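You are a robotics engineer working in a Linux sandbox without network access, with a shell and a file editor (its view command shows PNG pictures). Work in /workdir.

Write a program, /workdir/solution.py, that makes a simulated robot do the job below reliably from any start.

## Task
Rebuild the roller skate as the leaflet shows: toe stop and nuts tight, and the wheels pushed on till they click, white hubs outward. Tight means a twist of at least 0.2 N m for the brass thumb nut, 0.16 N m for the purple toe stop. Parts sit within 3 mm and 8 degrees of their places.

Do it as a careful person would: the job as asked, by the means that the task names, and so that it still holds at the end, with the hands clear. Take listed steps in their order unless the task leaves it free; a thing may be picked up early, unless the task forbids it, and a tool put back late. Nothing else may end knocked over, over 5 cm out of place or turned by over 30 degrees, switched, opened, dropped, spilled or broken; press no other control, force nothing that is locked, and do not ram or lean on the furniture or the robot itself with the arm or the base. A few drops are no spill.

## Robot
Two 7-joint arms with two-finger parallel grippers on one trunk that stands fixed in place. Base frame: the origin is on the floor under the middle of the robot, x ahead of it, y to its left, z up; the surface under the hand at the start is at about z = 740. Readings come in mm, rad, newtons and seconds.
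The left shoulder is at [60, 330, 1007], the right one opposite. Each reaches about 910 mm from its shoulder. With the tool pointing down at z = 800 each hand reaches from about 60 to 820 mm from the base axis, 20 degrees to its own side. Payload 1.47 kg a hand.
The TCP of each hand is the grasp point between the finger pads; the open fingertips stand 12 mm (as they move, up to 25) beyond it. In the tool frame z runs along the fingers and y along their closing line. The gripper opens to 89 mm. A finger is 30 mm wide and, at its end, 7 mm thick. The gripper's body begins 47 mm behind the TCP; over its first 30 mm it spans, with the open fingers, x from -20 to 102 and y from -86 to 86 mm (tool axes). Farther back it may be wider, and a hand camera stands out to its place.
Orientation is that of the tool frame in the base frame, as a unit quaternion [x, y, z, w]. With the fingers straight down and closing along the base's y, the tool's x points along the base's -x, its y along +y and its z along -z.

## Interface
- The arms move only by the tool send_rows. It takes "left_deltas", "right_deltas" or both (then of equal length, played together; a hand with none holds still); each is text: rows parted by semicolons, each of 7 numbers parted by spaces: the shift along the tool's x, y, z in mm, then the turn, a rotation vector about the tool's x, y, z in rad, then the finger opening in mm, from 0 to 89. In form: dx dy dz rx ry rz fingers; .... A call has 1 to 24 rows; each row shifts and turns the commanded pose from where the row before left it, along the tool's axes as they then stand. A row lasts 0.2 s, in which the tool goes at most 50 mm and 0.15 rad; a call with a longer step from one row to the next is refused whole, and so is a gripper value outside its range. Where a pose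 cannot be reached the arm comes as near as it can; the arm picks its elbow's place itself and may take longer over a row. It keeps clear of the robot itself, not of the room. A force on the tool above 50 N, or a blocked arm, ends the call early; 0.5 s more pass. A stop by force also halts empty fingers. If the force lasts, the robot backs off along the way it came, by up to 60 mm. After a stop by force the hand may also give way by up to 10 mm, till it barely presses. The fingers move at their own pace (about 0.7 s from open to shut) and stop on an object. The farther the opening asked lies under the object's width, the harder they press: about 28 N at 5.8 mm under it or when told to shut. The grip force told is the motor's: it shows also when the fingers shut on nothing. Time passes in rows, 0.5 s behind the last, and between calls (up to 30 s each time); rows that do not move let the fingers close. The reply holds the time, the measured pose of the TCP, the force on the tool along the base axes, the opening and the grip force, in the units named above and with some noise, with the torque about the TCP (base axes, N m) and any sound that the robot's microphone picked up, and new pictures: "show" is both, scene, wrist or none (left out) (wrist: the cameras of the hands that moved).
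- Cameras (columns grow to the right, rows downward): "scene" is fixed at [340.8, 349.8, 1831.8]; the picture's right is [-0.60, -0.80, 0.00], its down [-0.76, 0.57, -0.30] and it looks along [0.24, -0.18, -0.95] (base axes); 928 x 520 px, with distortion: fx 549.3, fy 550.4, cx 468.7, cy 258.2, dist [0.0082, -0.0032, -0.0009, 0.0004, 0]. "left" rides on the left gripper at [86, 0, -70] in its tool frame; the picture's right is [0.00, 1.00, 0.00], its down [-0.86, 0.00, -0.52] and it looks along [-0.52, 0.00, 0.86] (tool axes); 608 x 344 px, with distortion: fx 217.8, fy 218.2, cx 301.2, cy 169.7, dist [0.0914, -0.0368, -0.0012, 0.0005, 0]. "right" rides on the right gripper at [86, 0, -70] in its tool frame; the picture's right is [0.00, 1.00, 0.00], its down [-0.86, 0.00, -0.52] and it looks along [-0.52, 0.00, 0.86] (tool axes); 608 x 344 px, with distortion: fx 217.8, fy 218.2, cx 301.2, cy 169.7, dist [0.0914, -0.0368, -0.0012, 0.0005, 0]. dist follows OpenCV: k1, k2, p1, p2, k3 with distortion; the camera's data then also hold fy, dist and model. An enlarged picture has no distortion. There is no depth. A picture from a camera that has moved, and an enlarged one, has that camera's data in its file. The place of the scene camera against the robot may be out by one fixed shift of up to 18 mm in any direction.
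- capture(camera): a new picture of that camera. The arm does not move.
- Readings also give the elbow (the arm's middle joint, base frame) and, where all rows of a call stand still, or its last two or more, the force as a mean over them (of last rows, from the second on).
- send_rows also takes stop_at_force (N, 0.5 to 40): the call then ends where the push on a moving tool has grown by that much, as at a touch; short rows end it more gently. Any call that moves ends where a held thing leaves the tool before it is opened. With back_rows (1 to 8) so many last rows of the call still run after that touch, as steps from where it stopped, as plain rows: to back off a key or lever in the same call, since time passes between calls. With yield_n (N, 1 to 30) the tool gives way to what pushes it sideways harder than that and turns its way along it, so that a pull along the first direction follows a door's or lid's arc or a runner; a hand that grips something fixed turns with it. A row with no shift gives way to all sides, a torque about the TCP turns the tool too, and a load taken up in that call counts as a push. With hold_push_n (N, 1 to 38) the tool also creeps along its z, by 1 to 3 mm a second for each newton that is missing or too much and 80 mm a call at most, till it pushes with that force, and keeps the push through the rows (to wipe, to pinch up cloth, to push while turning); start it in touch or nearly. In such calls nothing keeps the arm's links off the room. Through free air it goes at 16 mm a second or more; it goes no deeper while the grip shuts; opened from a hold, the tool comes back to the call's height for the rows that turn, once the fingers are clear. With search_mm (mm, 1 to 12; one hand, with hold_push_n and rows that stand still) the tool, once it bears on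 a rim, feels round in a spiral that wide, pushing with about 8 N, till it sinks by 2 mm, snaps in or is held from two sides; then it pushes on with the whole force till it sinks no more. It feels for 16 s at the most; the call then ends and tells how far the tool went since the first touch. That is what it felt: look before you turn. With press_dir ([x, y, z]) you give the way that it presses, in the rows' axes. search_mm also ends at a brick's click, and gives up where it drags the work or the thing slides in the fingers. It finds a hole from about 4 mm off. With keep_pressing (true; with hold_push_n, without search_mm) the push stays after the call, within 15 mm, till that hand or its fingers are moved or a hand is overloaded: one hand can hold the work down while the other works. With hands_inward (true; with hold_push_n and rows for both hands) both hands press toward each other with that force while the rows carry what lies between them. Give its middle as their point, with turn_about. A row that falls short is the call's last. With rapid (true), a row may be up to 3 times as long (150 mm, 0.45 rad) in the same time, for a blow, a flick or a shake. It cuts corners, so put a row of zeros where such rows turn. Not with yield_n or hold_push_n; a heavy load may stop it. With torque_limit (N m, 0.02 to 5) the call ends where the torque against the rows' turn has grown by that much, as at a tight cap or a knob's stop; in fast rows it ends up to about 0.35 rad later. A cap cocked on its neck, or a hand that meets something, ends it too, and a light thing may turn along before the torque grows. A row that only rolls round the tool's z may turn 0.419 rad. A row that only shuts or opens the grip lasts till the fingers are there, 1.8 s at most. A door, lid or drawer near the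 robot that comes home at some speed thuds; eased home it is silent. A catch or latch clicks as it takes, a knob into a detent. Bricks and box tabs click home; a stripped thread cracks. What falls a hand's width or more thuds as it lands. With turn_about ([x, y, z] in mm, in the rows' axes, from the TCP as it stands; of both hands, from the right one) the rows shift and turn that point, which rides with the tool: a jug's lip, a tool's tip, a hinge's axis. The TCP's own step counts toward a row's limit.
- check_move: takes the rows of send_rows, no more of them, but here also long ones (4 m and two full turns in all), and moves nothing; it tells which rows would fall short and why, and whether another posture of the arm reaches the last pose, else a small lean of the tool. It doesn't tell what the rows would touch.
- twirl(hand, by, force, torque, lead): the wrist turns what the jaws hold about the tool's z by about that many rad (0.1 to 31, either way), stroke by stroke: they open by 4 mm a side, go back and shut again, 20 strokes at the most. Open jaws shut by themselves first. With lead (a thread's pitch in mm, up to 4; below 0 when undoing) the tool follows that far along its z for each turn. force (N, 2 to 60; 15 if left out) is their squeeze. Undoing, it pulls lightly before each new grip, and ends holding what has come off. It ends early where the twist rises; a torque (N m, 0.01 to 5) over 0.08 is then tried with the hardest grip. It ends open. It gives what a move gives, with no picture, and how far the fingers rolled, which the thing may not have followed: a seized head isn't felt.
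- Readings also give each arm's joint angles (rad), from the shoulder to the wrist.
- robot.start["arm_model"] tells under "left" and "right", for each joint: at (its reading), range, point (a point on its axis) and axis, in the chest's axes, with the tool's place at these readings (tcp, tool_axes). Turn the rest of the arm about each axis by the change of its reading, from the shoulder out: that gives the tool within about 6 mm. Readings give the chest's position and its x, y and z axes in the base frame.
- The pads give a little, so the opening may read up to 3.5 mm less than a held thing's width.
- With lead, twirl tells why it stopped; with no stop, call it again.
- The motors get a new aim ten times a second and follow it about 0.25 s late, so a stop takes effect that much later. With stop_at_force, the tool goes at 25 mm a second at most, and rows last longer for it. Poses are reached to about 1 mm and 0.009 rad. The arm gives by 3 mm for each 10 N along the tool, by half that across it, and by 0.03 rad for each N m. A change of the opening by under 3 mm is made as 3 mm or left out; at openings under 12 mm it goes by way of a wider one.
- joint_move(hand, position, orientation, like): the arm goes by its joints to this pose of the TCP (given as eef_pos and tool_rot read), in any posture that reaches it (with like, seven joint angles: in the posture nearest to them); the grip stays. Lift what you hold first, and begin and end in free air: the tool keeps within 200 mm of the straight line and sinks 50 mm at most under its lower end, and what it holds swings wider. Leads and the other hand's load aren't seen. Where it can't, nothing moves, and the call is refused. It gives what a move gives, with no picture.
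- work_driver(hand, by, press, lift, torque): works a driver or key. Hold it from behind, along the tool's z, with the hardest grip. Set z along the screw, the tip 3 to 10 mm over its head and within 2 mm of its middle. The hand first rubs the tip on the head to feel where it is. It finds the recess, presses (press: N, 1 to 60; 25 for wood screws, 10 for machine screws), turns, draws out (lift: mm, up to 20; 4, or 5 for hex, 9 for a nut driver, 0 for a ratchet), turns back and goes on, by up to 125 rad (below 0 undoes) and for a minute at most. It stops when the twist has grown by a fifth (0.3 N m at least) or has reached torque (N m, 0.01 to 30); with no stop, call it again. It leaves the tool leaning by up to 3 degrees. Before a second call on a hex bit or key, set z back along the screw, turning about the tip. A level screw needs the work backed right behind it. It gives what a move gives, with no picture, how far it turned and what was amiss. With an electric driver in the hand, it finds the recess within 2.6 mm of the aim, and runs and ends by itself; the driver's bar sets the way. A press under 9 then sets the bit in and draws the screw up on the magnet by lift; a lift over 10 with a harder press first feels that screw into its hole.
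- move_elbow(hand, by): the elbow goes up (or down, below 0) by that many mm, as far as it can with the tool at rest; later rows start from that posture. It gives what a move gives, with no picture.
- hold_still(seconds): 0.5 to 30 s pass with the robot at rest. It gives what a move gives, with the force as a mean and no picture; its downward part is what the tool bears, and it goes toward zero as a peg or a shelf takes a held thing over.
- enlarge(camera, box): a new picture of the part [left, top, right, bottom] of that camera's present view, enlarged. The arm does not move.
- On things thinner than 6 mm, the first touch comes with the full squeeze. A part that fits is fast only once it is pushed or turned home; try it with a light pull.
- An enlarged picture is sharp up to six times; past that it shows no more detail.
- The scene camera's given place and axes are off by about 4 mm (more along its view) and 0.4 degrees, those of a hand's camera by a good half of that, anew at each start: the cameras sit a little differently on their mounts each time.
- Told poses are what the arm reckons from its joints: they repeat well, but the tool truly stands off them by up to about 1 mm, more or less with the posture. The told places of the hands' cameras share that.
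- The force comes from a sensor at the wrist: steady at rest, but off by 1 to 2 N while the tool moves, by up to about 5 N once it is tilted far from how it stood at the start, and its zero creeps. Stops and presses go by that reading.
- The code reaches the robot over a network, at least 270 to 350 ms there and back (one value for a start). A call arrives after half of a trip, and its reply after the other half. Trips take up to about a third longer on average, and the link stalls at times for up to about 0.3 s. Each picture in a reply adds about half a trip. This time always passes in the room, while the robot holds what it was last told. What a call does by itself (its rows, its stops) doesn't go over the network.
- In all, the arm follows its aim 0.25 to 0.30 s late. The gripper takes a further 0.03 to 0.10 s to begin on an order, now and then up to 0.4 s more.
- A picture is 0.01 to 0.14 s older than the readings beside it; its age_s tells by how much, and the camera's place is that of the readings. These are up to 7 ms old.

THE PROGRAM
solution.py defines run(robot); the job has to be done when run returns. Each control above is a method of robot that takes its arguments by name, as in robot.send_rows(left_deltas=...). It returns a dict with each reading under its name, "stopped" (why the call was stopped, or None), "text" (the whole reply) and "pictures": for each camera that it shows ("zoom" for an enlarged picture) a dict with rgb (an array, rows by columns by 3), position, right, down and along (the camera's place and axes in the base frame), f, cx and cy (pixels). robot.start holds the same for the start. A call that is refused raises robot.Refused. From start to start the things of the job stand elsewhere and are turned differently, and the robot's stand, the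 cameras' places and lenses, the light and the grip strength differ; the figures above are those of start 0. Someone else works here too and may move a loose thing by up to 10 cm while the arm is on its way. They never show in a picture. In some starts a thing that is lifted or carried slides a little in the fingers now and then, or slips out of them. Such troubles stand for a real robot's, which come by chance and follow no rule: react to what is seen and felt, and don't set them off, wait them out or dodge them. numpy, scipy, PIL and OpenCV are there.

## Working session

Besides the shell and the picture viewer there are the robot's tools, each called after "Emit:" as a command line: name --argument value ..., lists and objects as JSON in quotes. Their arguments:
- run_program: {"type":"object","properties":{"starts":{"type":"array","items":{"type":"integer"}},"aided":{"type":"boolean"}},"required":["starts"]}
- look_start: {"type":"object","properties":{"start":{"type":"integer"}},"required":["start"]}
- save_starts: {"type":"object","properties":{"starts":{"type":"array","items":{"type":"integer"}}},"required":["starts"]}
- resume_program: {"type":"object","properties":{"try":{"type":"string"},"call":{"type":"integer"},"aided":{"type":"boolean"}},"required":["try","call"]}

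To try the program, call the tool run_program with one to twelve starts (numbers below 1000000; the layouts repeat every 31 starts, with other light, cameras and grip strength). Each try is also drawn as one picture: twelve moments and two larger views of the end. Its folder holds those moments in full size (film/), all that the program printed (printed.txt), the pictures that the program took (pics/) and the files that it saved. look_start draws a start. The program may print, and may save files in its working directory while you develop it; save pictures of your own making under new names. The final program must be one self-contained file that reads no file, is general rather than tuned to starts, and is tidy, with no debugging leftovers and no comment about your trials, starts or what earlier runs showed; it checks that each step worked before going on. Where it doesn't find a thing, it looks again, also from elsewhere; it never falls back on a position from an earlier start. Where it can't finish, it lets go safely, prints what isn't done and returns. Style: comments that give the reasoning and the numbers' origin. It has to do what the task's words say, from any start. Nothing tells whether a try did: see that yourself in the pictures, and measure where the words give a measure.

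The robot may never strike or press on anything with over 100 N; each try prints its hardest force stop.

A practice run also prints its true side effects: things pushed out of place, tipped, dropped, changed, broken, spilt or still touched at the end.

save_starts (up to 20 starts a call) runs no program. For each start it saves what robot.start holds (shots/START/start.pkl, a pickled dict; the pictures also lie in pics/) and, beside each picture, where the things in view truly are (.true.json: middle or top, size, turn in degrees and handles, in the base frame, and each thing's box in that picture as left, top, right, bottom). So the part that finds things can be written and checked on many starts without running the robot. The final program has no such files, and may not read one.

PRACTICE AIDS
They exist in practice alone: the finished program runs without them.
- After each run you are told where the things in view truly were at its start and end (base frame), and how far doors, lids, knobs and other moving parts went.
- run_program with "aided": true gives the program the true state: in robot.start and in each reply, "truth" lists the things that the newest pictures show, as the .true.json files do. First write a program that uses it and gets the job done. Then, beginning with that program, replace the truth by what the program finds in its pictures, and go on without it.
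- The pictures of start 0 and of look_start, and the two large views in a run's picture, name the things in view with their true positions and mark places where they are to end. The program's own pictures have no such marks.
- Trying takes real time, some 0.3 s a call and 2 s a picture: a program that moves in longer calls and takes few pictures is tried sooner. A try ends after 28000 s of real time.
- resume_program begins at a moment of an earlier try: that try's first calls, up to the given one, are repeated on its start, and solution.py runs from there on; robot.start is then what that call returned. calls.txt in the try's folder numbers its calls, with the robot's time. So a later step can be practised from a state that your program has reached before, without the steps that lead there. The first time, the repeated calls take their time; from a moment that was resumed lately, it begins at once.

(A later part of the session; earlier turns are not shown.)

View /tmp/a.png

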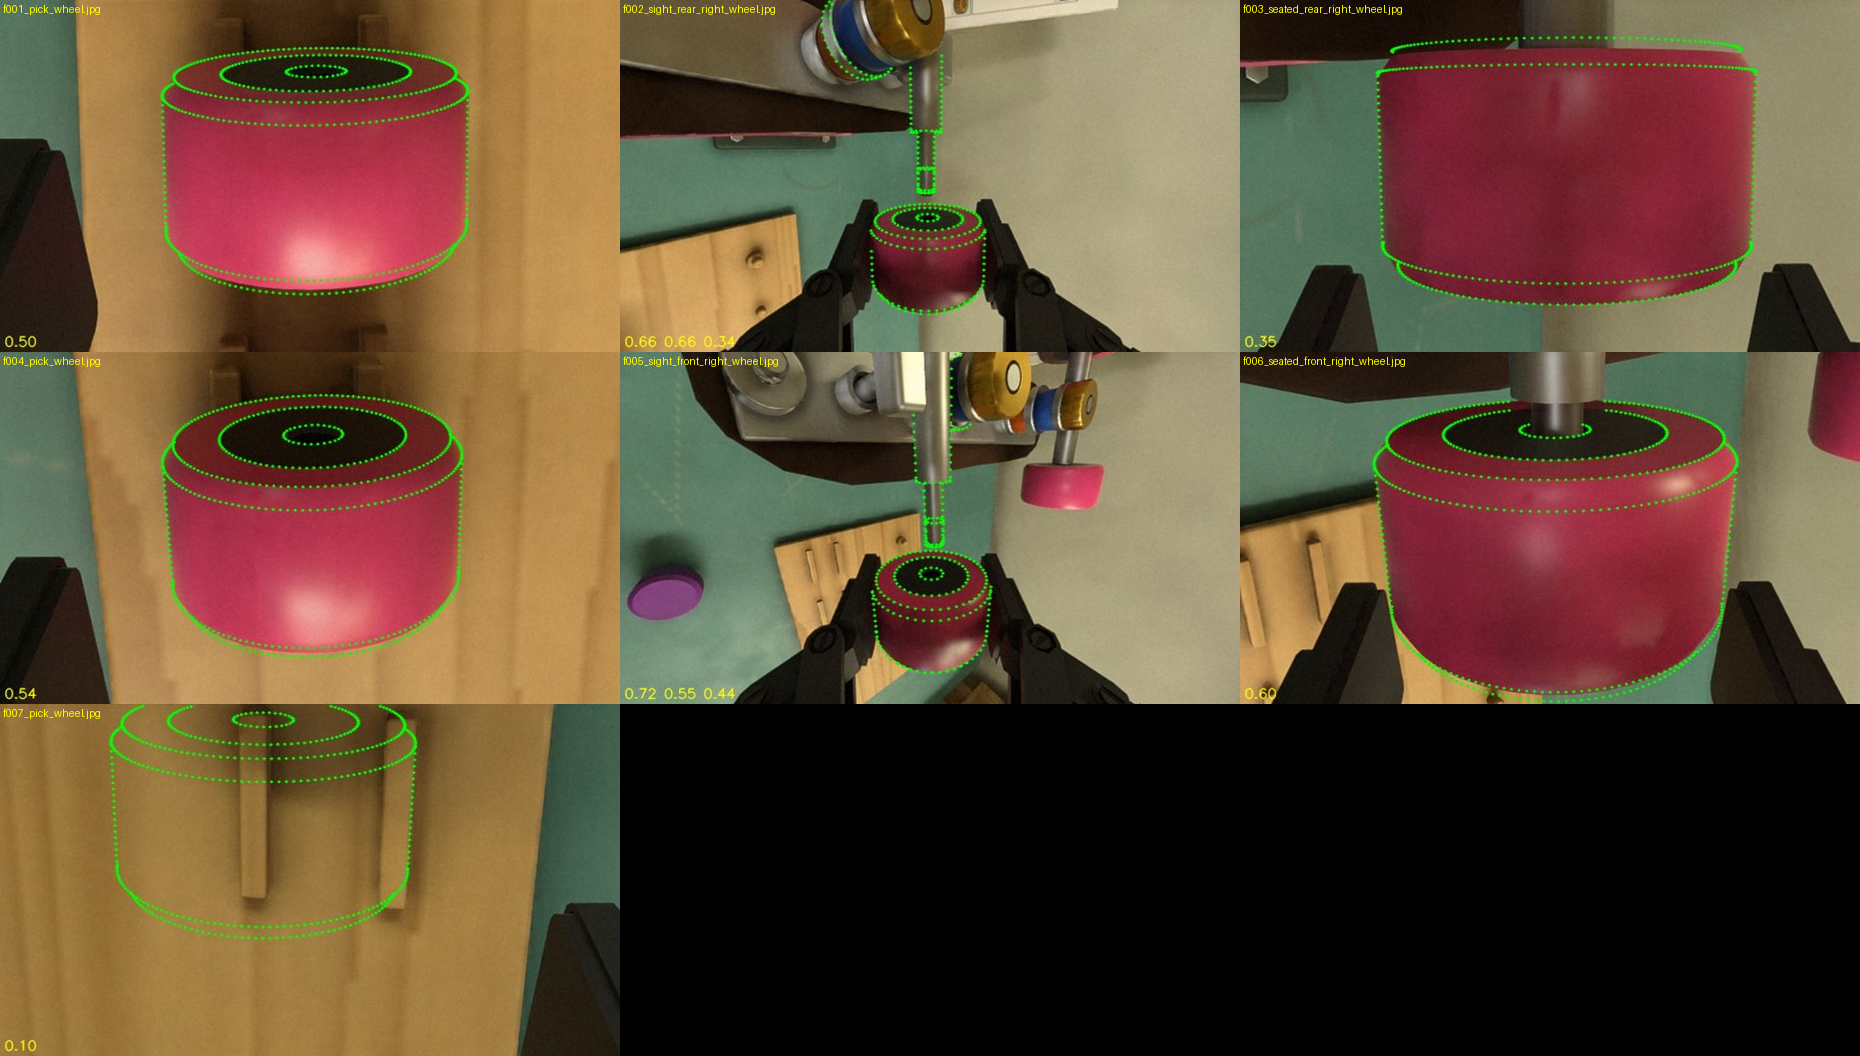

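```bash
cd /workdir/dev; wc -l *.py; cat mk.sh; cat geo.py
```

```text
  160 arm.py
   36 cal.py
   24 dbg.py
   18 e1.py
   38 e2.py
   40 e3.py
   77 e4.py
   13 e5.py
   11 e6.py
   15 e7.py
   15 e8.py
   17 e9.py
   88 ex.py
  331 geo.py
   30 harness.py
  274 job.py
   86 lib0.py
   71 meas.py
  204 models.py
  178 plan.py
   13 sheet.py
   14 stub.py
   20 t1.py
   14 t2.py
   10 t3.py
   10 t4.py
    8 t5.py
   13 t6.py
   16 tri.py
 1844 total
#!/bin/bash
# mk.sh main [resume-file]
cd /workdir/dev
{ cat geo.py models.py arm.py plan.py job.py $EXTRA dbg.py stub.py harness.py $1.py; echo "RESUME = '$2'"; } > ../solution.py
python3 -m py_compile ../solution.py
import collections
import itertools
import math

import cv2
import numpy as np
from scipy.optimize import linear_sum_assignment
from scipy.spatial.transform import Rotation

X, Y, Z = np.eye(3)
rad = math.radians
FIXED = 1e-4  # the leeway of a shift or turn that a fit must leave alone


# ---------------------------------------------------------------- geometry
# A pose is a 4 x 4 matrix; lengths are mm, angles rad.

def unit(v):
    v = np.asarray(v, float)
    return v / np.maximum(np.linalg.norm(v, axis=-1, keepdims=True), 1e-9)


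def spin(rotvec):
    return cv2.Rodrigues(np.asarray(rotvec, float))[0]


def rotvec_of(R):
    return Rotation.from_matrix(R).as_rotvec()


def pose(p=(0, 0, 0), R=None):
    T = np.eye(4)
    T[:3, 3] = p
    if R is not None:
        T[:3, :3] = R
    return T


def inverse(T):
    return pose(-T[:3, :3].T @ T[:3, 3], T[:3, :3].T)


def apply(T, points):
    return np.asarray(points, float) @ T[:3, :3].T + T[:3, 3]


def shifted(T, by):
    return pose(T[:3, 3] + by, T[:3, :3])


def turned(T, rotvec, about):
    """The pose T after a turn about an axis through the point `about`."""
    R = spin(rotvec)
    return pose(about + R @ (T[:3, 3] - about), R @ T[:3, :3])


def frame(axis):
    """Some rotation whose z is `axis`."""
    z = unit(axis)
    y = unit(np.cross(z, X if abs(z[0]) < 0.9 else -Z))
    return np.c_[np.cross(y, z), y, z]


def bearing(v):
    return math.atan2(v[1], v[0])


def wrap(angle):
    return (angle + math.pi) % (2 * math.pi) - math.pi


class Solid:
    """A box, or a cylinder along its own z, by its pose and half sizes."""

    def __init__(self, T, half, is_round, drawn=True):
        self.T, self.half, self.is_round, self.drawn = T, np.array(half, float), is_round, drawn

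    def moved(self, T):
        return Solid(T @ self.T, self.half, self.is_round, self.drawn)

    def local(self, points):
        return (points - self.T[:3, 3]) @ self.T[:3, :3]

    def distance(self, points):
        q = np.abs(self.local(points))
        if self.is_round:
            q = np.stack([np.hypot(q[..., 0], q[..., 1]), q[..., 2]], -1) - self.half[1:]
        else:
            q = q - self.half
        return np.linalg.norm(np.maximum(q, 0), axis=-1) + np.minimum(q.max(-1), 0)

    def hides(self, eye, points):
        """Which points it hides; it is shrunk a little so as not to hide its own outline."""
        o, d, half = self.local(eye), self.local(points) - self.local(eye), self.half - 0.15
        d[np.abs(d) < 1e-9] = 1e-9
        a, b = (-half - o) / d, (half - o) / d
        enter, leave = np.minimum(a, b).max(1), np.maximum(a, b).min(1)
        if self.is_round:
            dd = d[:, 0] ** 2 + d[:, 1] ** 2
            mid = -(d[:, :2] @ o[:2]) / dd
            chord = np.sqrt(np.maximum(mid ** 2 - (o[:2] @ o[:2] - half[0] ** 2) / dd, 0))
            enter, leave = np.maximum(enter, mid - chord), np.minimum(leave, mid + chord)
        return (enter < leave) & (enter < 1) & (leave > 0)

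    def edges(self, eye, step):
        """Its rims and outline as seen from `eye`: a list of (points, tangents)."""
        c, R, h = self.T[:3, 3], self.T[:3, :3], self.half
        if self.is_round:
            ends = [c - h[2] * R[:, 2], c + h[2] * R[:, 2]]
            found = [circle(end, R, h[0], step) for end in ends]
            e = self.local(eye)
            if math.hypot(e[0], e[1]) > 1.05 * h[0]:
                for side in (-1, 1):
                    a = bearing(e) + side * math.acos(h[0] / math.hypot(e[0], e[1]))
                    out = h[0] * (R[:, 0] * math.cos(a) + R[:, 1] * math.sin(a))
                    found.append(line(ends[0] + out, ends[1] + out, step))
            return found
        arms = (R * h).T
        return [line(mid - arms[i], mid + arms[i], step) for i in range(3)
                for mid in (c + s * arms[i - 1] + t * arms[i - 2] for s in (-1, 1) for t in (-1, 1))]


def rod(radius, start, end, drawn=True):
    start, end = np.array(start, float), np.array(end, float)
    return Solid(pose((start + end) / 2, frame(end - start)),
                 [radius, radius, np.linalg.norm(end - start) / 2], True, drawn)


def post(radius, z0, z1, x=0.0, y=0.0, drawn=True):
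    return rod(radius, (x, y, z0), (x, y, z1), drawn)


def box(xs, ys, zs, drawn=True):
    spans = np.array([xs, ys, zs], float)
    return Solid(pose(spans.mean(1)), np.abs(spans[:, 1] - spans[:, 0]) / 2, False, drawn)


def circle(centre, R, radius, step):
    a = np.linspace(0, 2 * math.pi, max(12, int(2 * math.pi * radius / step)), endpoint=False)[:, None]
    return (centre + radius * (np.cos(a) * R[:, 0] + np.sin(a) * R[:, 1]),
            np.cos(a) * R[:, 1] - np.sin(a) * R[:, 0])


def line(a, b, step):
    n = max(1, int(np.linalg.norm(b - a) / step))
    return a + (np.arange(n)[:, None] + 0.5) / n * (b - a), np.tile(unit(b - a), (n, 1))


class Shape:
    """A thing's solids, and level circles (x, y, z, radius) on them: holes, hubs, chamfers."""

    def __init__(self, solids, circles=()):
        self.solids, self.circles = list(solids), list(circles)

    def placed(self, T):
        return [s.moved(T) for s in self.solids]

    def edges(self, T, eye, step, screens=()):
        """Points and tangents of the edges that `eye` sees with the thing at T, past the solids `screens`."""
        solids = self.placed(T)
        found = [e for s in solids if s.drawn for e in s.edges(eye, step)]
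        found += [circle(apply(T, c[:3]), T[:3, :3], c[3], step) for c in self.circles]
        points, tangents = (np.concatenate(part) for part in zip(*found))
        seen = np.ones(len(points), bool)
        for s in solids + list(screens):
            seen &= ~s.hides(eye, points)
        return points[seen], tangents[seen]


# ---------------------------------------------------------------- pictures

def camera_of(picture):
    """The told pose of a picture's camera: x to the right, y down, z along the view."""
    return pose(picture['position'], spin(rotvec_of(np.c_[picture['right'], picture['down'], picture['along']])))


class View:
    """A picture with its camera; `screens` are solids known to stand in it (the fingers)."""

    def __init__(self, picture, camera=None, screens=()):
        camera = camera_of(picture) if camera is None else camera
        self.rgb, self.eye, self.axes = np.asarray(picture['rgb']), camera[:3, 3], camera[:3, :3].T
        self.f = np.array([picture['f'], picture.get('fy', picture['f'])])
        self.centre = np.array([picture['cx'], picture['cy']])
        self.dist = np.array(picture.get('dist', np.zeros(5)), float)
        self.size = np.array(self.rgb.shape[1::-1])
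        self.screens = list(screens)
        self._slopes = None

    def project(self, points):
        v = (np.asarray(points, float) - self.eye) @ self.axes.T
        depth = np.maximum(v[..., 2], 1.0)
        x, y = v[..., 0] / depth, v[..., 1] / depth
        k1, k2, p1, p2, _ = self.dist
        r2 = np.minimum(x * x + y * y, 3.0)  # the lens model folds back beyond the picture's corners
        k = 1 + k1 * r2 + k2 * r2 * r2
        u = np.stack([x * k + 2 * p1 * x * y + p2 * (r2 + 2 * x * x),
                      y * k + 2 * p2 * x * y + p1 * (r2 + 2 * y * y)], -1)
        return u * self.f + self.centre

    def inside(self, uv, margin=1):
        return ((uv >= margin) & (uv <= self.size - 1 - margin)).all(-1)

    def ray(self, uv):
        aim = (np.asarray(uv, float) - self.centre) / self.f
        v = aim.copy()
        for _ in range(12):  # undo the distortion by iteration
            d = np.concatenate([v, np.ones(v.shape[:-1] + (1,))], -1) @ self.axes
            v = v + aim - (self.project(self.eye + 100 * d) - self.centre) / self.f
        return unit(d)

    def on_level(self, uv, z):
        d = self.ray(uv)
        return self.eye + d * (z - self.eye[2]) / np.minimum(d[..., 2:], -1e-3)

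    def pixel_size(self, point):
        return max((point - self.eye) @ self.axes[2], 20.0) / self.f[0]

    @property
    def slopes(self):
        """Each colour's slope along columns and rows, in units of the picture's own grain."""
        if self._slopes is None:
            image = cv2.GaussianBlur(np.log(self.rgb.astype(np.float32) + 30), (0, 0), 0.9)
            gx, gy = cv2.Sobel(image, -1, 1, 0), cv2.Sobel(image, -1, 0, 1)
            grain = np.clip(np.percentile(np.sqrt((gx ** 2 + gy ** 2).sum(2)), 35), 0.03, 0.09)
            self._slopes = gx / np.float32(grain), gy / np.float32(grain)
        return self._slopes

    def outline(self, shape, T, screens=(), spacing=3.0):
        """The shape's visible edges: their points in space and in the picture, and their normals there."""
        step = spacing * self.pixel_size(T[:3, 3])
        points, tangents = shape.edges(T, self.eye, step, self.screens + list(screens))
        uv = self.project(points)
        along = unit(self.project(points + 0.05 * tangents) - uv)
        return points, uv, np.c_[-along[:, 1], along[:, 0]]

    def edge_peaks(self, uv, normals, reach):
        """Where edges cross each normal within `reach` pixels, and how clear they are (0 to 1)."""
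        offsets = np.arange(-reach - 1, reach + 1.1, 0.5)
        at = (uv[:, None] + offsets[:, None] * normals[:, None]).astype(np.float32)
        gx, gy = (cv2.remap(g, at[..., 0], at[..., 1], cv2.INTER_LINEAR) for g in self.slopes)
        nx, ny = normals[:, 0, None, None], normals[:, 1, None, None]
        across = np.linalg.norm(gx * nx + gy * ny, axis=2)
        lengthwise = np.linalg.norm(gx * ny - gy * nx, axis=2)
        before, here, after = across[:, :-4], across[:, 2:-2], across[:, 4:]
        peak = (here >= across[:, 1:-3]) & (here > across[:, 3:-1])
        between = np.clip((after - before) / np.maximum(2 * (2 * here - before - after), 1e-6), -0.5, 0.5)
        excess = np.maximum(here - 1.5 * lengthwise[:, 2:-2] - 0.7, 0)
        return offsets[2:-2] + between, peak * excess / (excess + 1.5)


def edge_misfits(view, shape, T, screens, reach):
    """For each edge point of the shape, the likeliest edge of the picture within `reach` pixels."""
    points, uv, normals = view.outline(shape, T, screens)
    keep = view.inside(uv, 3)
    points, uv, normals = points[keep], uv[keep], normals[keep]
    if not len(points):
        return points, normals, np.zeros(0), np.zeros(0)
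    offsets, clear = view.edge_peaks(uv, normals, math.ceil(reach))
    weights = clear * np.exp(-2 * (offsets / reach) ** 2)
    best = np.arange(len(uv)), weights.argmax(1)
    return points, normals, offsets[best], weights[best]


def support(shape, T, views, screens=()):
    """How well the pictures bear out the shape at T: 0 for no edge in place, near 1 for all of them."""
    weights = np.concatenate([edge_misfits(v, shape, T, screens, 2.5)[3] for v in views])
    return float(weights.sum() / max(len(weights), 40))


def fit(shape, guess, views, leeway, screens=(), reach=8.0, axes=None):
    """Pulls the shape's edges onto those of the pictures and returns its pose.

    leeway: how far the guess may be off, as three shifts and three turns along `axes` (else the base's).
    """
    basis = np.kron(np.eye(2), np.eye(3) if axes is None else axes)
    stiffness = basis @ np.diag(1 / np.square(leeway)) @ basis.T
    T = guess
    for reach in np.r_[np.geomspace(reach, 2.5, 6), 2.5, 2.5]:
        lhs = stiffness.copy()
        rhs = -stiffness @ np.r_[T[:3, 3] - guess[:3, 3], rotvec_of(T[:3, :3] @ guess[:3, :3].T)]
        for view in views:
            points, normals, offsets, weights = edge_misfits(view, shape, T, screens, reach)
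            uv = view.project(points)
            push = np.stack([((view.project(points + 0.01 * a) - uv) * normals).sum(1) / 0.01 for a in (X, Y, Z)], 1)
            J = np.c_[push, np.cross(points - T[:3, 3], push)]
            weights = weights / 8  # neighbouring points share their errors
            lhs += J.T @ (J * weights[:, None])
            rhs += J.T @ (weights * offsets)
        step = np.linalg.solve(lhs, rhs)
        T = shifted(turned(T, step[3:], T[:3, 3]), step[:3])
    return T


def best_fit(shape, guesses, view, leeway, screens=(), **options):
    """The best of the fits from several guesses, as (support, pose)."""
    fits = [fit(shape, guess, [view], leeway, screens, **options) for guess in guesses]
    return max(((support(shape, T, [view], screens), T) for T in fits), key=lambda f: f[0], default=(0.0, None))


def search(shape, guess, view, reach, screens=(), across=Z, count=1):
    """Slides the shape's outline over the picture, up to `reach` mm; returns the best (score, pose) pairs.

    The poses are shifted in the plane whose normal is `across`. Edges score by their direction alone,
    so that clutter averages out and faint steel edges count like strong ones.
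    """
    _, uv, normals = view.outline(shape, guess, screens, 2.0)
    if len(uv) < 12:
        return []
    span = int(min(reach / view.pixel_size(guess[:3, 3]), 400)) + 1
    low = np.floor(uv.min(0)).astype(int)
    size = np.ceil(uv.max(0)).astype(int) - low + 1
    if size.max() > 1500:
        return []
    template = np.zeros((size[1], size[0], 2), np.float32)
    cells = np.rint(uv - low).astype(int)
    np.add.at(template, (cells[:, 1], cells[:, 0]),
              np.c_[normals[:, 0] ** 2 - normals[:, 1] ** 2, 2 * normals[:, 0] * normals[:, 1]] / len(uv))
    gx, gy = view.slopes
    xx, yy, xy = (gx * gx).sum(2), (gy * gy).sum(2), (gx * gy).sum(2)
    field = cv2.GaussianBlur(np.dstack([xx - yy, 2 * xy]) / (xx + yy + 4)[..., None], (0, 0), 1.2)
    move = np.float32([[1, 0, span - low[0]], [0, 1, span - low[1]]])
    scores = cv2.matchTemplate(cv2.warpAffine(field, move, tuple(int(n) for n in size + 2 * span)),
                               template, cv2.TM_CCORR)
    found, middle = [], view.project(guess[:3, 3])
    for _ in range(count):
        _, score, _, at = cv2.minMaxLoc(scores)
        d = view.ray(middle + at - span)
        found.append((score, pose(view.eye + d * ((guess[:3, 3] - view.eye) @ across) / (d @ across), guess[:3, :3])))
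        cv2.circle(scores, at, max(3, int(3 / view.pixel_size(guess[:3, 3]))), -1.0, -1)
    return found
```

```bash
cd /workdir/dev; cat models.py
```

```text
# ---------------------------------------------------------------- the kit
# Sizes are those of the kit's parts, measured with the hand cameras.

TABLE_Z = 740.0     # the task's height of the top; every grip and fit measures its own heights
PLATE_HEIGHT = 160.0
BOARD_THICKNESS = 10.0

# Skate frame: the middle of the plate's top between the kingpins, x toward the heel, z up.
KINGPIN_X = {'front': -42.0, 'rear': 42.0}
SEAT_TOP, KINGPIN_TOP = 8.0, 58.0
STUD_X, BOSS_TOP, STUD_TOP = -111.0, 14.0, 26.0


def skate_shape():
    solids = [box((-121, 103), (-19.6, 19.6), (-3, 0)),
              post(10.7, 0, BOSS_TOP - 0.4, STUD_X), post(4, BOSS_TOP, STUD_TOP - 1.3, STUD_X),
              post(3, BOSS_TOP, STUD_TOP, STUD_X, drawn=False),
              # sole, boot and stand matter only as things to keep clear of
              box((-130, 122), (-46, 46), (-75, -4), False), box((-30, 122), (-46, 46), (-160, -75), False)]
    circles = [(STUD_X, 0, STUD_TOP, 3.0)]
    for x in KINGPIN_X.values():
        cup = x + math.copysign(36, x)
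        solids += [post(12.2, 0, SEAT_TOP - 0.5, x), post(4.55, SEAT_TOP, 46, x),
                   post(4.87, 46, KINGPIN_TOP - 1.3, x), post(4, 46, KINGPIN_TOP, x, drawn=False),
                   post(8, 0, 13.8, cup)]
        circles += [(x, 0, KINGPIN_TOP, 4.0), (cup, 0, 13.8, 5.7)]
    return Shape(solids, circles)


SKATE = skate_shape()


class Kind:
    """One sort of part. `width` is what the fingers span; `face` is a radius on which its colour shows."""

    def __init__(self, name, shape, width, height, colour, face):
        self.name, self.shape, self.width, self.height = name, shape, width, height
        self.colour, self.face = colour, face


def ring(name, radius, hole, height, colour):
    shape = Shape([post(radius, -height / 2, height / 2)], [(0, 0, s * height / 2, hole) for s in (-1, 1)])
    return Kind(name, shape, 2 * radius, height, colour, (radius + hole) / 2)


# Round parts have their origin in the middle and z along the hole: up on the skate, or outward for a wheel.
WASHER = ring('steel washer', 13.3, 5.2, 5.0, 'steel')
ORANGE = ring('orange cushion', 12.2, 5.25, 12.0, 'orange')
BLUE = ring('blue cushion', 12.25, 5.25, 11.0, 'blue')
NUT = Kind('brass thumb nut', Shape([post(13.3, -4.5, 4.5), post(12.3, -5.5, 5.5, drawn=False)],  # knurl, flat faces
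                                    [(0, 0, z, r) for z in (-5.5, 5.5) for r in (5.3, 12.35)]), 26.0, 11.0, 'brass', 9.0)
TOE_STOP = Kind('toe stop', Shape([post(19, -4.4, 11.7), post(16, 0, 14.8, drawn=False),
                                   post(10, -15, 0, drawn=False)], [(0, 0, 14.8, 16)]),
                38.0, 30.0, 'purple', 12.0)
WHEEL = Kind('wheel', Shape([post(26.55, -12, 12), post(24.55, -15, 15, drawn=False)],  # tread, sides
                            [(0, 0, z, r) for z in (-15, 15) for r in (24.55, 16.6)] + [(0, 0, -15, 5.3)]),
             54.0, 30.0, 'pink', 21.0)

# Truck frame: the middle of its ring, x toward the pivot, y along the axle.
AXLE_X, AXLE_Z, TUBE_END, AXLE_END = 24.0, 12.0, 35.5, 63.3
WHEEL_SEAT = 36.0
TRUCK = Kind('truck', Shape([post(14.58, -3, 3),
                             rod(6.9, (AXLE_X, -TUBE_END, AXLE_Z), (AXLE_X, TUBE_END, AXLE_Z)),
                             rod(3.8, (AXLE_X, -AXLE_END, AXLE_Z), (AXLE_X, AXLE_END, AXLE_Z)),
                             box((22, 41), (-11, 11), (-2, 14), False), box((13, 24), (-8, 8), (-3, 4), False),
                             post(4, -27, 0, 36, drawn=False)], [(0, 0, s, 5.45) for s in (-3, 3)]),
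             14.0, 6.0, 'steel', 10.0)


def board_layout(side):
    """The parts on a board and the board itself, from its top under the blue cushion, x away from the wheels.

    side: +1 where the nut lies toward +y, -1 for the mirror image. Washers and the truck stand on raised pegs.
    """
    parts = [(kind, pose((0, side * y, z))) for kind, y, z in
             ((WASHER, -110, 10.5), (ORANGE, -55, 6), (BLUE, 0, 5.5), (WASHER, 55, 10.5), (NUT, 113, 5.5))]
    parts.append((TRUCK, pose((-117, side * 68, 27.2))))
    parts += [(WHEEL, pose((-105, side * y, 30), frame(side * Y))) for y in (-113, -45)]
    solids = [box((-148, 38.5), (side * -143, side * 153), (-BOARD_THICKNESS, 0)),
              post(10, 0, 24, -117, side * 68, drawn=False)]
    return parts, Shape(solids)


# ---------------------------------------------------------------- the hand
# Tool frame. The figures are the task's, with the outline filled in from pictures of the hand.

OPEN = 89.0


def fingertip(gap):
    """How far the fingertips stand beyond the TCP: they swing on 55 mm links, from 12 mm (open) to 25."""
    return math.sqrt(55 ** 2 - (gap / 2 - 9) ** 2) - 30


def finger_solids(gap, pad=0.0):
    g, tip = gap / 2, fingertip(gap)
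    return [box((-half - pad, half + pad), (s * (g + y0 - pad), s * (g + y1 + pad)), (tip + z0, tip + z1 + pad))
            for s in (-1, 1) for half, y0, y1, z0, z1 in
            ((15, 0, 7.5, -38, 0), (15, 5, 14, -42, -12), (12, 2, 25, -57, -36), (10, 10, 52, -100, -52))]


HAND_BODY = [box((-20, 20), (-45, 45), (-77, -47)), box((-32, 32), (-50, 50), (-135, -77)),
             post(44, -290, -135), box((-62, -30), (-18, 18), (-118, -72)),
             box((72, 103), (-15, 15), (-98, -64)), rod(7, (30, 0, -120), (86, 0, -80))]


def pads_shape(gap):
    """The fingertips as the hand's own camera sees them: a rubber pad on a plate."""
    g, tip = gap / 2, fingertip(gap)
    return Shape([box((-15, 15), (s * (g + y0), s * (g + y1)), (tip - 70, tip + z1))
                  for s in (-1, 1) for y0, y1, z1 in ((0, 2, -1.0), (2.2, 7.6, -0.15))])


def skin(solids, step):
    """Points spread over the surfaces of solids, their edges included."""
    points = []
    for s in solids:
        axes = [np.linspace(-h, h, max(2, math.ceil(2 * h / step) + 1)) for h in s.half]
        grid = np.stack(np.meshgrid(*axes), -1).reshape(-1, 3)
        grid = grid[(np.abs(grid) > s.half - 1e-6).any(1)]
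        if s.is_round:  # squeeze the square section into a round one
            grid[:, :2] = unit(grid[:, :2]) * np.abs(grid[:, :2]).max(1, keepdims=True)
        points.append(apply(s.T, grid))
    return np.concatenate(points)


# ---------------------------------------------------------------- finding things

# Hue from and to (degrees), saturation from and to, brightness from and to.
COLOURS = {'pink': (325, 363, 0.45, 1, 0.15, 1), 'purple': (268, 322, 0.3, 1, 0.1, 1),
           'blue': (195, 250, 0.3, 1, 0.1, 1), 'orange': (12, 30, 0.7, 1, 0.25, 1),
           'brass': (31, 62, 0.72, 1, 0.1, 1), 'steel': (0, 360, 0, 0.52, 0.15, 1),
           'wood': (26, 46, 0.4, 0.85, 0.2, 1), 'table': (110, 190, 0.12, 1, 0.1, 1),
           'sole': (-15, 29, 0.22, 0.7, 0.08, 0.5)}


def has_colour(rgb, name):
    hsv = cv2.cvtColor(np.atleast_2d(rgb).reshape(1, -1, 3).astype(np.float32) / 255, cv2.COLOR_RGB2HSV)
    h, s, v = hsv[0].T
    h0, h1, s0, s1, v0, v1 = COLOURS[name]
    return (((h - h0) % 360 <= h1 - h0) & (s >= s0) & (s <= s1) & (v >= v0) & (v <= v1)).reshape(np.shape(rgb)[:-1])


def colours_at(view, points):
    """The picture's colours where these points are; black outside it."""
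    uv = view.project(points).astype(np.float32)
    flat = uv.reshape(-1, uv.shape[-2], 2) if uv.ndim > 2 else uv[None]
    return cv2.remap(view.rgb, flat[..., 0], flat[..., 1], cv2.INTER_LINEAR).reshape(uv.shape[:-1] + (3,))


def blobs(view, colour, z, least, most):
    """Patches of a colour whose area at the height z lies between the two (mm²): their middles at that height."""
    mask = cv2.morphologyEx(has_colour(view.rgb, colour).astype(np.uint8), cv2.MORPH_CLOSE, np.ones((3, 3)))
    _, _, stats, middles = cv2.connectedComponentsWithStats(mask)
    found = [(stat[cv2.CC_STAT_AREA], view.on_level(uv, z)) for stat, uv in zip(stats[1:], middles[1:]) if stat[4] > 4]
    found = [(area * view.pixel_size(p) ** 2, p) for area, p in found if np.hypot(*p[:2]) < 1150]
    return [p for area, p in sorted(found, key=lambda f: -f[0]) if least < area < most]


def spot_skate(view):
    """The best match for a steel strip on a brown sole, as (score, pose); toe and heel may be swapped."""
    cell, z = 3.0, TABLE_Z + PLATE_HEIGHT
    xs, ys = np.arange(-50, 1100, cell), np.arange(-1050, 1050, cell)
    level = colours_at(view, np.stack(np.broadcast_arrays(xs[:, None], ys, z), -1))
    sole = has_colour(level, 'sole').astype(np.float32)
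    steel = has_colour(level, 'steel').astype(np.float32)
    u = np.arange(-44, 45) * cell
    best = (0.0, None)
    for yaw in np.radians(np.arange(0, 180, 5)):
        along = np.abs(u[:, None] * math.cos(yaw) + u * math.sin(yaw))
        across = u * math.cos(yaw) - u[:, None] * math.sin(yaw)

        def share(image, mask):
            return cv2.filter2D(image, -1, (mask / mask.sum()).astype(np.float32))
        flanks = [share(sole, (along < 90) & (np.abs(across - s * 28) < 6)) for s in (-1, 1)]
        strip = (along < 108) & (np.abs(across) < 15)
        ends = share(sole, (np.abs(along - 118) < 7) & (np.abs(across) < 22))
        score = np.sqrt(np.maximum(flanks[0] * flanks[1], 0)) * share(steel * (1 - sole), strip) * (0.7 + 0.3 * ends)
        _, top, _, (j, i) = cv2.minMaxLoc(score)
        if top > best[0]:
            best = (top, pose((xs[i], ys[j], z), spin(yaw * Z)))
    return best


def spot_boards(view):
    """Boards in a picture as (score, pose, side): from each blue patch, the turn that puts the rest in place."""
    z = TABLE_Z + BOARD_THICKNESS
    yaws = np.radians(np.arange(0, 360, 2))
    turns = Rotation.from_rotvec(yaws[:, None] * Z).as_matrix()
    patch = np.array([(x, y, 0) for x in (-8, 0, 8) for y in (-8, 0, 8)])
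    signs = [('pink', 0.25, patch + (-105, -113, 35)), ('pink', 0.25, patch + (-105, -45, 35)),
             ('orange', 0.25, patch + (0, -55, 12)),
             ('wood', 0.25, np.array([(x, y, 0) for x in (-45, 28) for y in (-125, -60, 20, 85, 140)]))]
    found = []
    for blue in blobs(view, 'blue', z + BLUE.height, 150, 900)[:8]:
        origin = np.r_[blue[:2], z]
        for side in (-1, 1):
            score = sum(weight * has_colour(colours_at(view, origin + (points * (1, side, 1)) @ turns.transpose(0, 2, 1)),
                                            colour).mean(1) for colour, weight, points in signs)
            score = sum(np.roll(score, k) for k in range(-2, 3)) / 5
            found.append((float(score.max()), pose(origin, turns[score.argmax()]), side))
    return sorted((f for f in found if f[0] > 0.55), key=lambda f: -f[0])
```

```bash
cd /workdir/dev; cat arm.py
```

```text
# ---------------------------------------------------------------- the arms

class Trouble(Exception):
    """A step that did not work out."""


class Chain:
    """An arm's joints as robot.start gives them. It works on whole stacks of postures at once."""

    def __init__(self, start, name):
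        model = start['arm_model'][name]
        chest = pose(start['chest position'], np.transpose(start['chest axes']))
        self.rest = np.array(model['at'])
        self.low, self.high = np.transpose(model['range'])
        self.points = apply(chest, model['point'])
        self.axes = unit(np.array(model['axis']) @ chest[:3, :3].T)
        self.tool = chest @ pose(model['tcp'], spin(rotvec_of(np.transpose(model['tool_axes']))))
        self.shoulder = self.points[0]
        self.length = np.linalg.norm(self.points[[3, 4]] - self.points[[1, 3]], axis=1).sum()

    def forward(self, q):
        """The tool's poses, and each joint's point and axis."""
        T, points, axes = np.tile(np.eye(4), (len(q), 1, 1)), [], []
        for point, axis, angles in zip(self.points, self.axes, (q - self.rest).T):
            points.append(T[:, :3, :3] @ point + T[:, :3, 3])
            axes.append(T[:, :3, :3] @ axis)
            link = np.tile(np.eye(4), (len(q), 1, 1))
            link[:, :3, :3] = Rotation.from_rotvec(angles[:, None] * axis).as_matrix()
            link[:, :3, 3] = point - link[:, :3, :3] @ point
            T = T @ link
        return T @ self.tool, np.stack(points, 1), np.stack(axes, 1)

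    def solve(self, targets):
        """Elbow-up postures for these tool poses, and by how many mm each misses."""
        out = targets[:, :3, 3] - 200 * targets[:, :3, 2] - self.shoulder
        q = np.tile([0, 0.2, 0, 1.6, 0, 1.0, 0], (len(targets), 1))
        q[:, 0] = np.arctan2(out[:, 1], out[:, 0]) * np.sign(self.axes[0, 2])
        T, _, axes = self.forward(q)
        between = T[:, :3, :3].transpose(0, 2, 1) @ targets[:, :3, :3]
        roll = np.arctan2(between[:, 1, 0] - between[:, 0, 1], between[:, 0, 0] + between[:, 1, 1])
        q[:, 6] = roll * np.sign(axes[0, 6] @ T[0, :3, 2])
        for pull in np.r_[np.full(22, 0.15), np.zeros(8)]:
            T, points, axes = self.forward(q)
            error = np.c_[(targets[:, :3, 3] - T[:, :3, 3]) / 300,
                          rotvec_of(targets[:, :3, :3] @ T[:, :3, :3].transpose(0, 2, 1))]
            Jt = np.concatenate([np.cross(axes, T[:, None, :3, 3] - points) / 300, axes], 2)
            J = Jt.transpose(0, 2, 1)
            untwist = -pull * q * (0, 0, 1, 0, 1, 0, 0)  # the spare freedom keeps upper arm and forearm untwisted
            rest = error[..., None] - J @ untwist[..., None]
            step = untwist + (Jt @ np.linalg.solve(J @ Jt + 2e-3 * np.eye(6), rest))[..., 0]
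            step *= np.minimum(1, 0.4 / np.maximum(np.abs(step).max(1, keepdims=True), 1e-9))
            q = np.clip(q + step, self.low, self.high)
        return q, 300 * np.linalg.norm(error, axis=1)


class Arm:
    """One arm with its gripper and camera. T is the measured pose of the tool, `aim` the commanded one."""

    def __init__(self, robot, name):
        self.robot, self.name = robot, name
        self.chain = Chain(robot.start, name)
        self.read(robot.start)
        self.aim, self.opening = self.T, OPEN
        self.lens = robot.start['pictures'][name]
        self.mount = self.told_mount = inverse(self.T) @ camera_of(self.lens)

    def read(self, reply):
        own = {key[len(self.name) + 1:]: value for key, value in reply.items() if key.startswith(self.name)}
        self.T = pose(own['eef_pos'], Rotation.from_quat(own['tool_rot']).as_matrix())
        self.joints, self.gap = np.array(own['joint angles']), own['finger_gap']
        self.force, self.torque = np.array(own['wrist_force']), np.array(own['torque'])
        self.stopped, self.text = reply['stopped'], reply['text']
        trace(self, reply)  #D

    def send(self, rows, **options):
        text = '; '.join(' '.join(f'{n:.4f}' for n in (*row, self.opening)) for row in rows)
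        self.read(self.robot.send_rows(**{f'{self.name}_deltas': text}, **options))

    def move(self, *poses, step=40.0, turn=0.13, rest=True, **options):
        """Commands the tool through these poses in straight lines; returns why it stopped early, if it did."""
        rows, aim = [], self.aim
        for first, last in zip((aim,) + poses, poses):
            shift, rotvec = last[:3, 3] - first[:3, 3], rotvec_of(last[:3, :3] @ first[:3, :3].T)
            n = max(1, math.ceil(max(np.linalg.norm(shift) / step, np.linalg.norm(rotvec) / turn)))
            for k in range(1, n + 1):
                row = inverse(aim) @ pose(first[:3, 3] + shift * k / n, spin(rotvec * k / n) @ first[:3, :3])
                # The robot rounds rows to 0.1 mm; rounding here lets the next row make up for it.
                rows.append(np.r_[row[:3, 3].round(1), rotvec_of(row[:3, :3]).round(4)])
                aim = aim @ pose(rows[-1][:3], spin(rows[-1][3:]))
        if rest and (np.linalg.norm(rows[-1][:3]) > 12 or np.linalg.norm(rows[-1][3:]) > 0.15):
            rows += [np.zeros(6)] * 2  # after a fast row the arm needs 0.9 s to come to rest
        for first in range(0, len(rows), 24):
            self.send(rows[first:first + 24], **options)
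            if self.stopped:
                break
        self.aim = self.T if self.stopped else aim
        return self.stopped

    def steer(self, T, **options):
        """Like move, but makes up for how far the joints now hang behind the command."""
        return self.move(pose(T[:3, 3] + self.aim[:3, 3] - self.T[:3, 3],
                              T[:3, :3] @ self.T[:3, :3].T @ self.aim[:3, :3]), **options)

    def feel(self, direction, force):
        """Pushes along `direction` till the tool sinks no more, feeling round where it meets a rim."""
        self.send([np.zeros(6)] * 2, hold_push_n=force, search_mm=3, press_dir=(direction @ self.T[:3, :3]).tolist())
        self.aim = self.T

    def swing(self, T):
        """Goes by the joints, which also untwists the arm."""
        like = self.chain.solve(T[None])[0][0]
        self.read(self.robot.joint_move(hand=self.name, position=T[:3, 3].tolist(), like=like.tolist(),
                                        orientation=Rotation.from_matrix(T[:3, :3]).as_quat().tolist()))
        self.aim = self.T if self.stopped else T

    def fingers(self, opening):
        self.opening = opening
        self.send([np.zeros(6)])

    def view_from(self, T, picture=None):
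        """The hand's camera with the tool at T; without a picture it serves to tell what would be seen."""
        return View(picture or self.lens, T @ self.mount, [s.moved(T) for s in finger_solids(self.gap, 0.8)])

    def look(self, points=None):
        """A new picture of the hand's camera, enlarged so as just to hold these points if any are given."""
        if points is None:
            picture = self.robot.capture(camera=self.name)['pictures'][self.name]
        else:
            picture = enlarged(self.robot, self.name, self.view_from(self.T), points)
        self.T = camera_of(picture) @ inverse(self.told_mount)  # the arm creeps by up to 1 mm after a move
        return self.view_from(self.T, picture)

    def find_camera(self):
        """The camera sits a few mm off its told place; its own fingertips, which are known, show by how much."""
        self.fingers(44)
        shape, tip = pads_shape(self.gap), fingertip(self.gap)
        view = self.look(apply(self.T, [(x, y, tip + z) for x in (-19, 19) for y in (-35, 35) for z in (-20, 5)]))
        view.screens, along = [], view.axes[2]
        starts = [search(shape, shifted(self.T, depth * along), view, 7, across=along)[0][1] for depth in range(-6, 7, 3)]
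        score, T = best_fit(shape, starts, view, (3, 3, 3, FIXED, FIXED, FIXED), reach=10)
        print('calib', self.name, round(score, 2), (self.T[:3, 3] - T[:3, 3]) @ self.T[:3, :3]); save_fit('pads', view, [(shape, T)])  #D
        if score > 0.35:
            self.mount = inverse(T) @ self.T @ self.mount
        return score > 0.35


def enlarged(robot, camera, view, points):
    uv = view.project(points)
    low, high = uv.min(0), uv.max(0)
    half = view.size / 2 * np.clip(((high - low) / view.size).max(), 1 / 6, 1)  # sharp up to six times
    middle = np.clip((low + high) / 2, half, view.size - half)
    corners = np.r_[middle - half, middle + half]
    return robot.enlarge(camera=camera, box=[int(n) for n in corners])['pictures']['zoom']


def around(point, radius):
    """The corners of an octahedron: enough to frame a ball in a picture."""
    return point + radius * np.r_[np.eye(3), -np.eye(3)]
```

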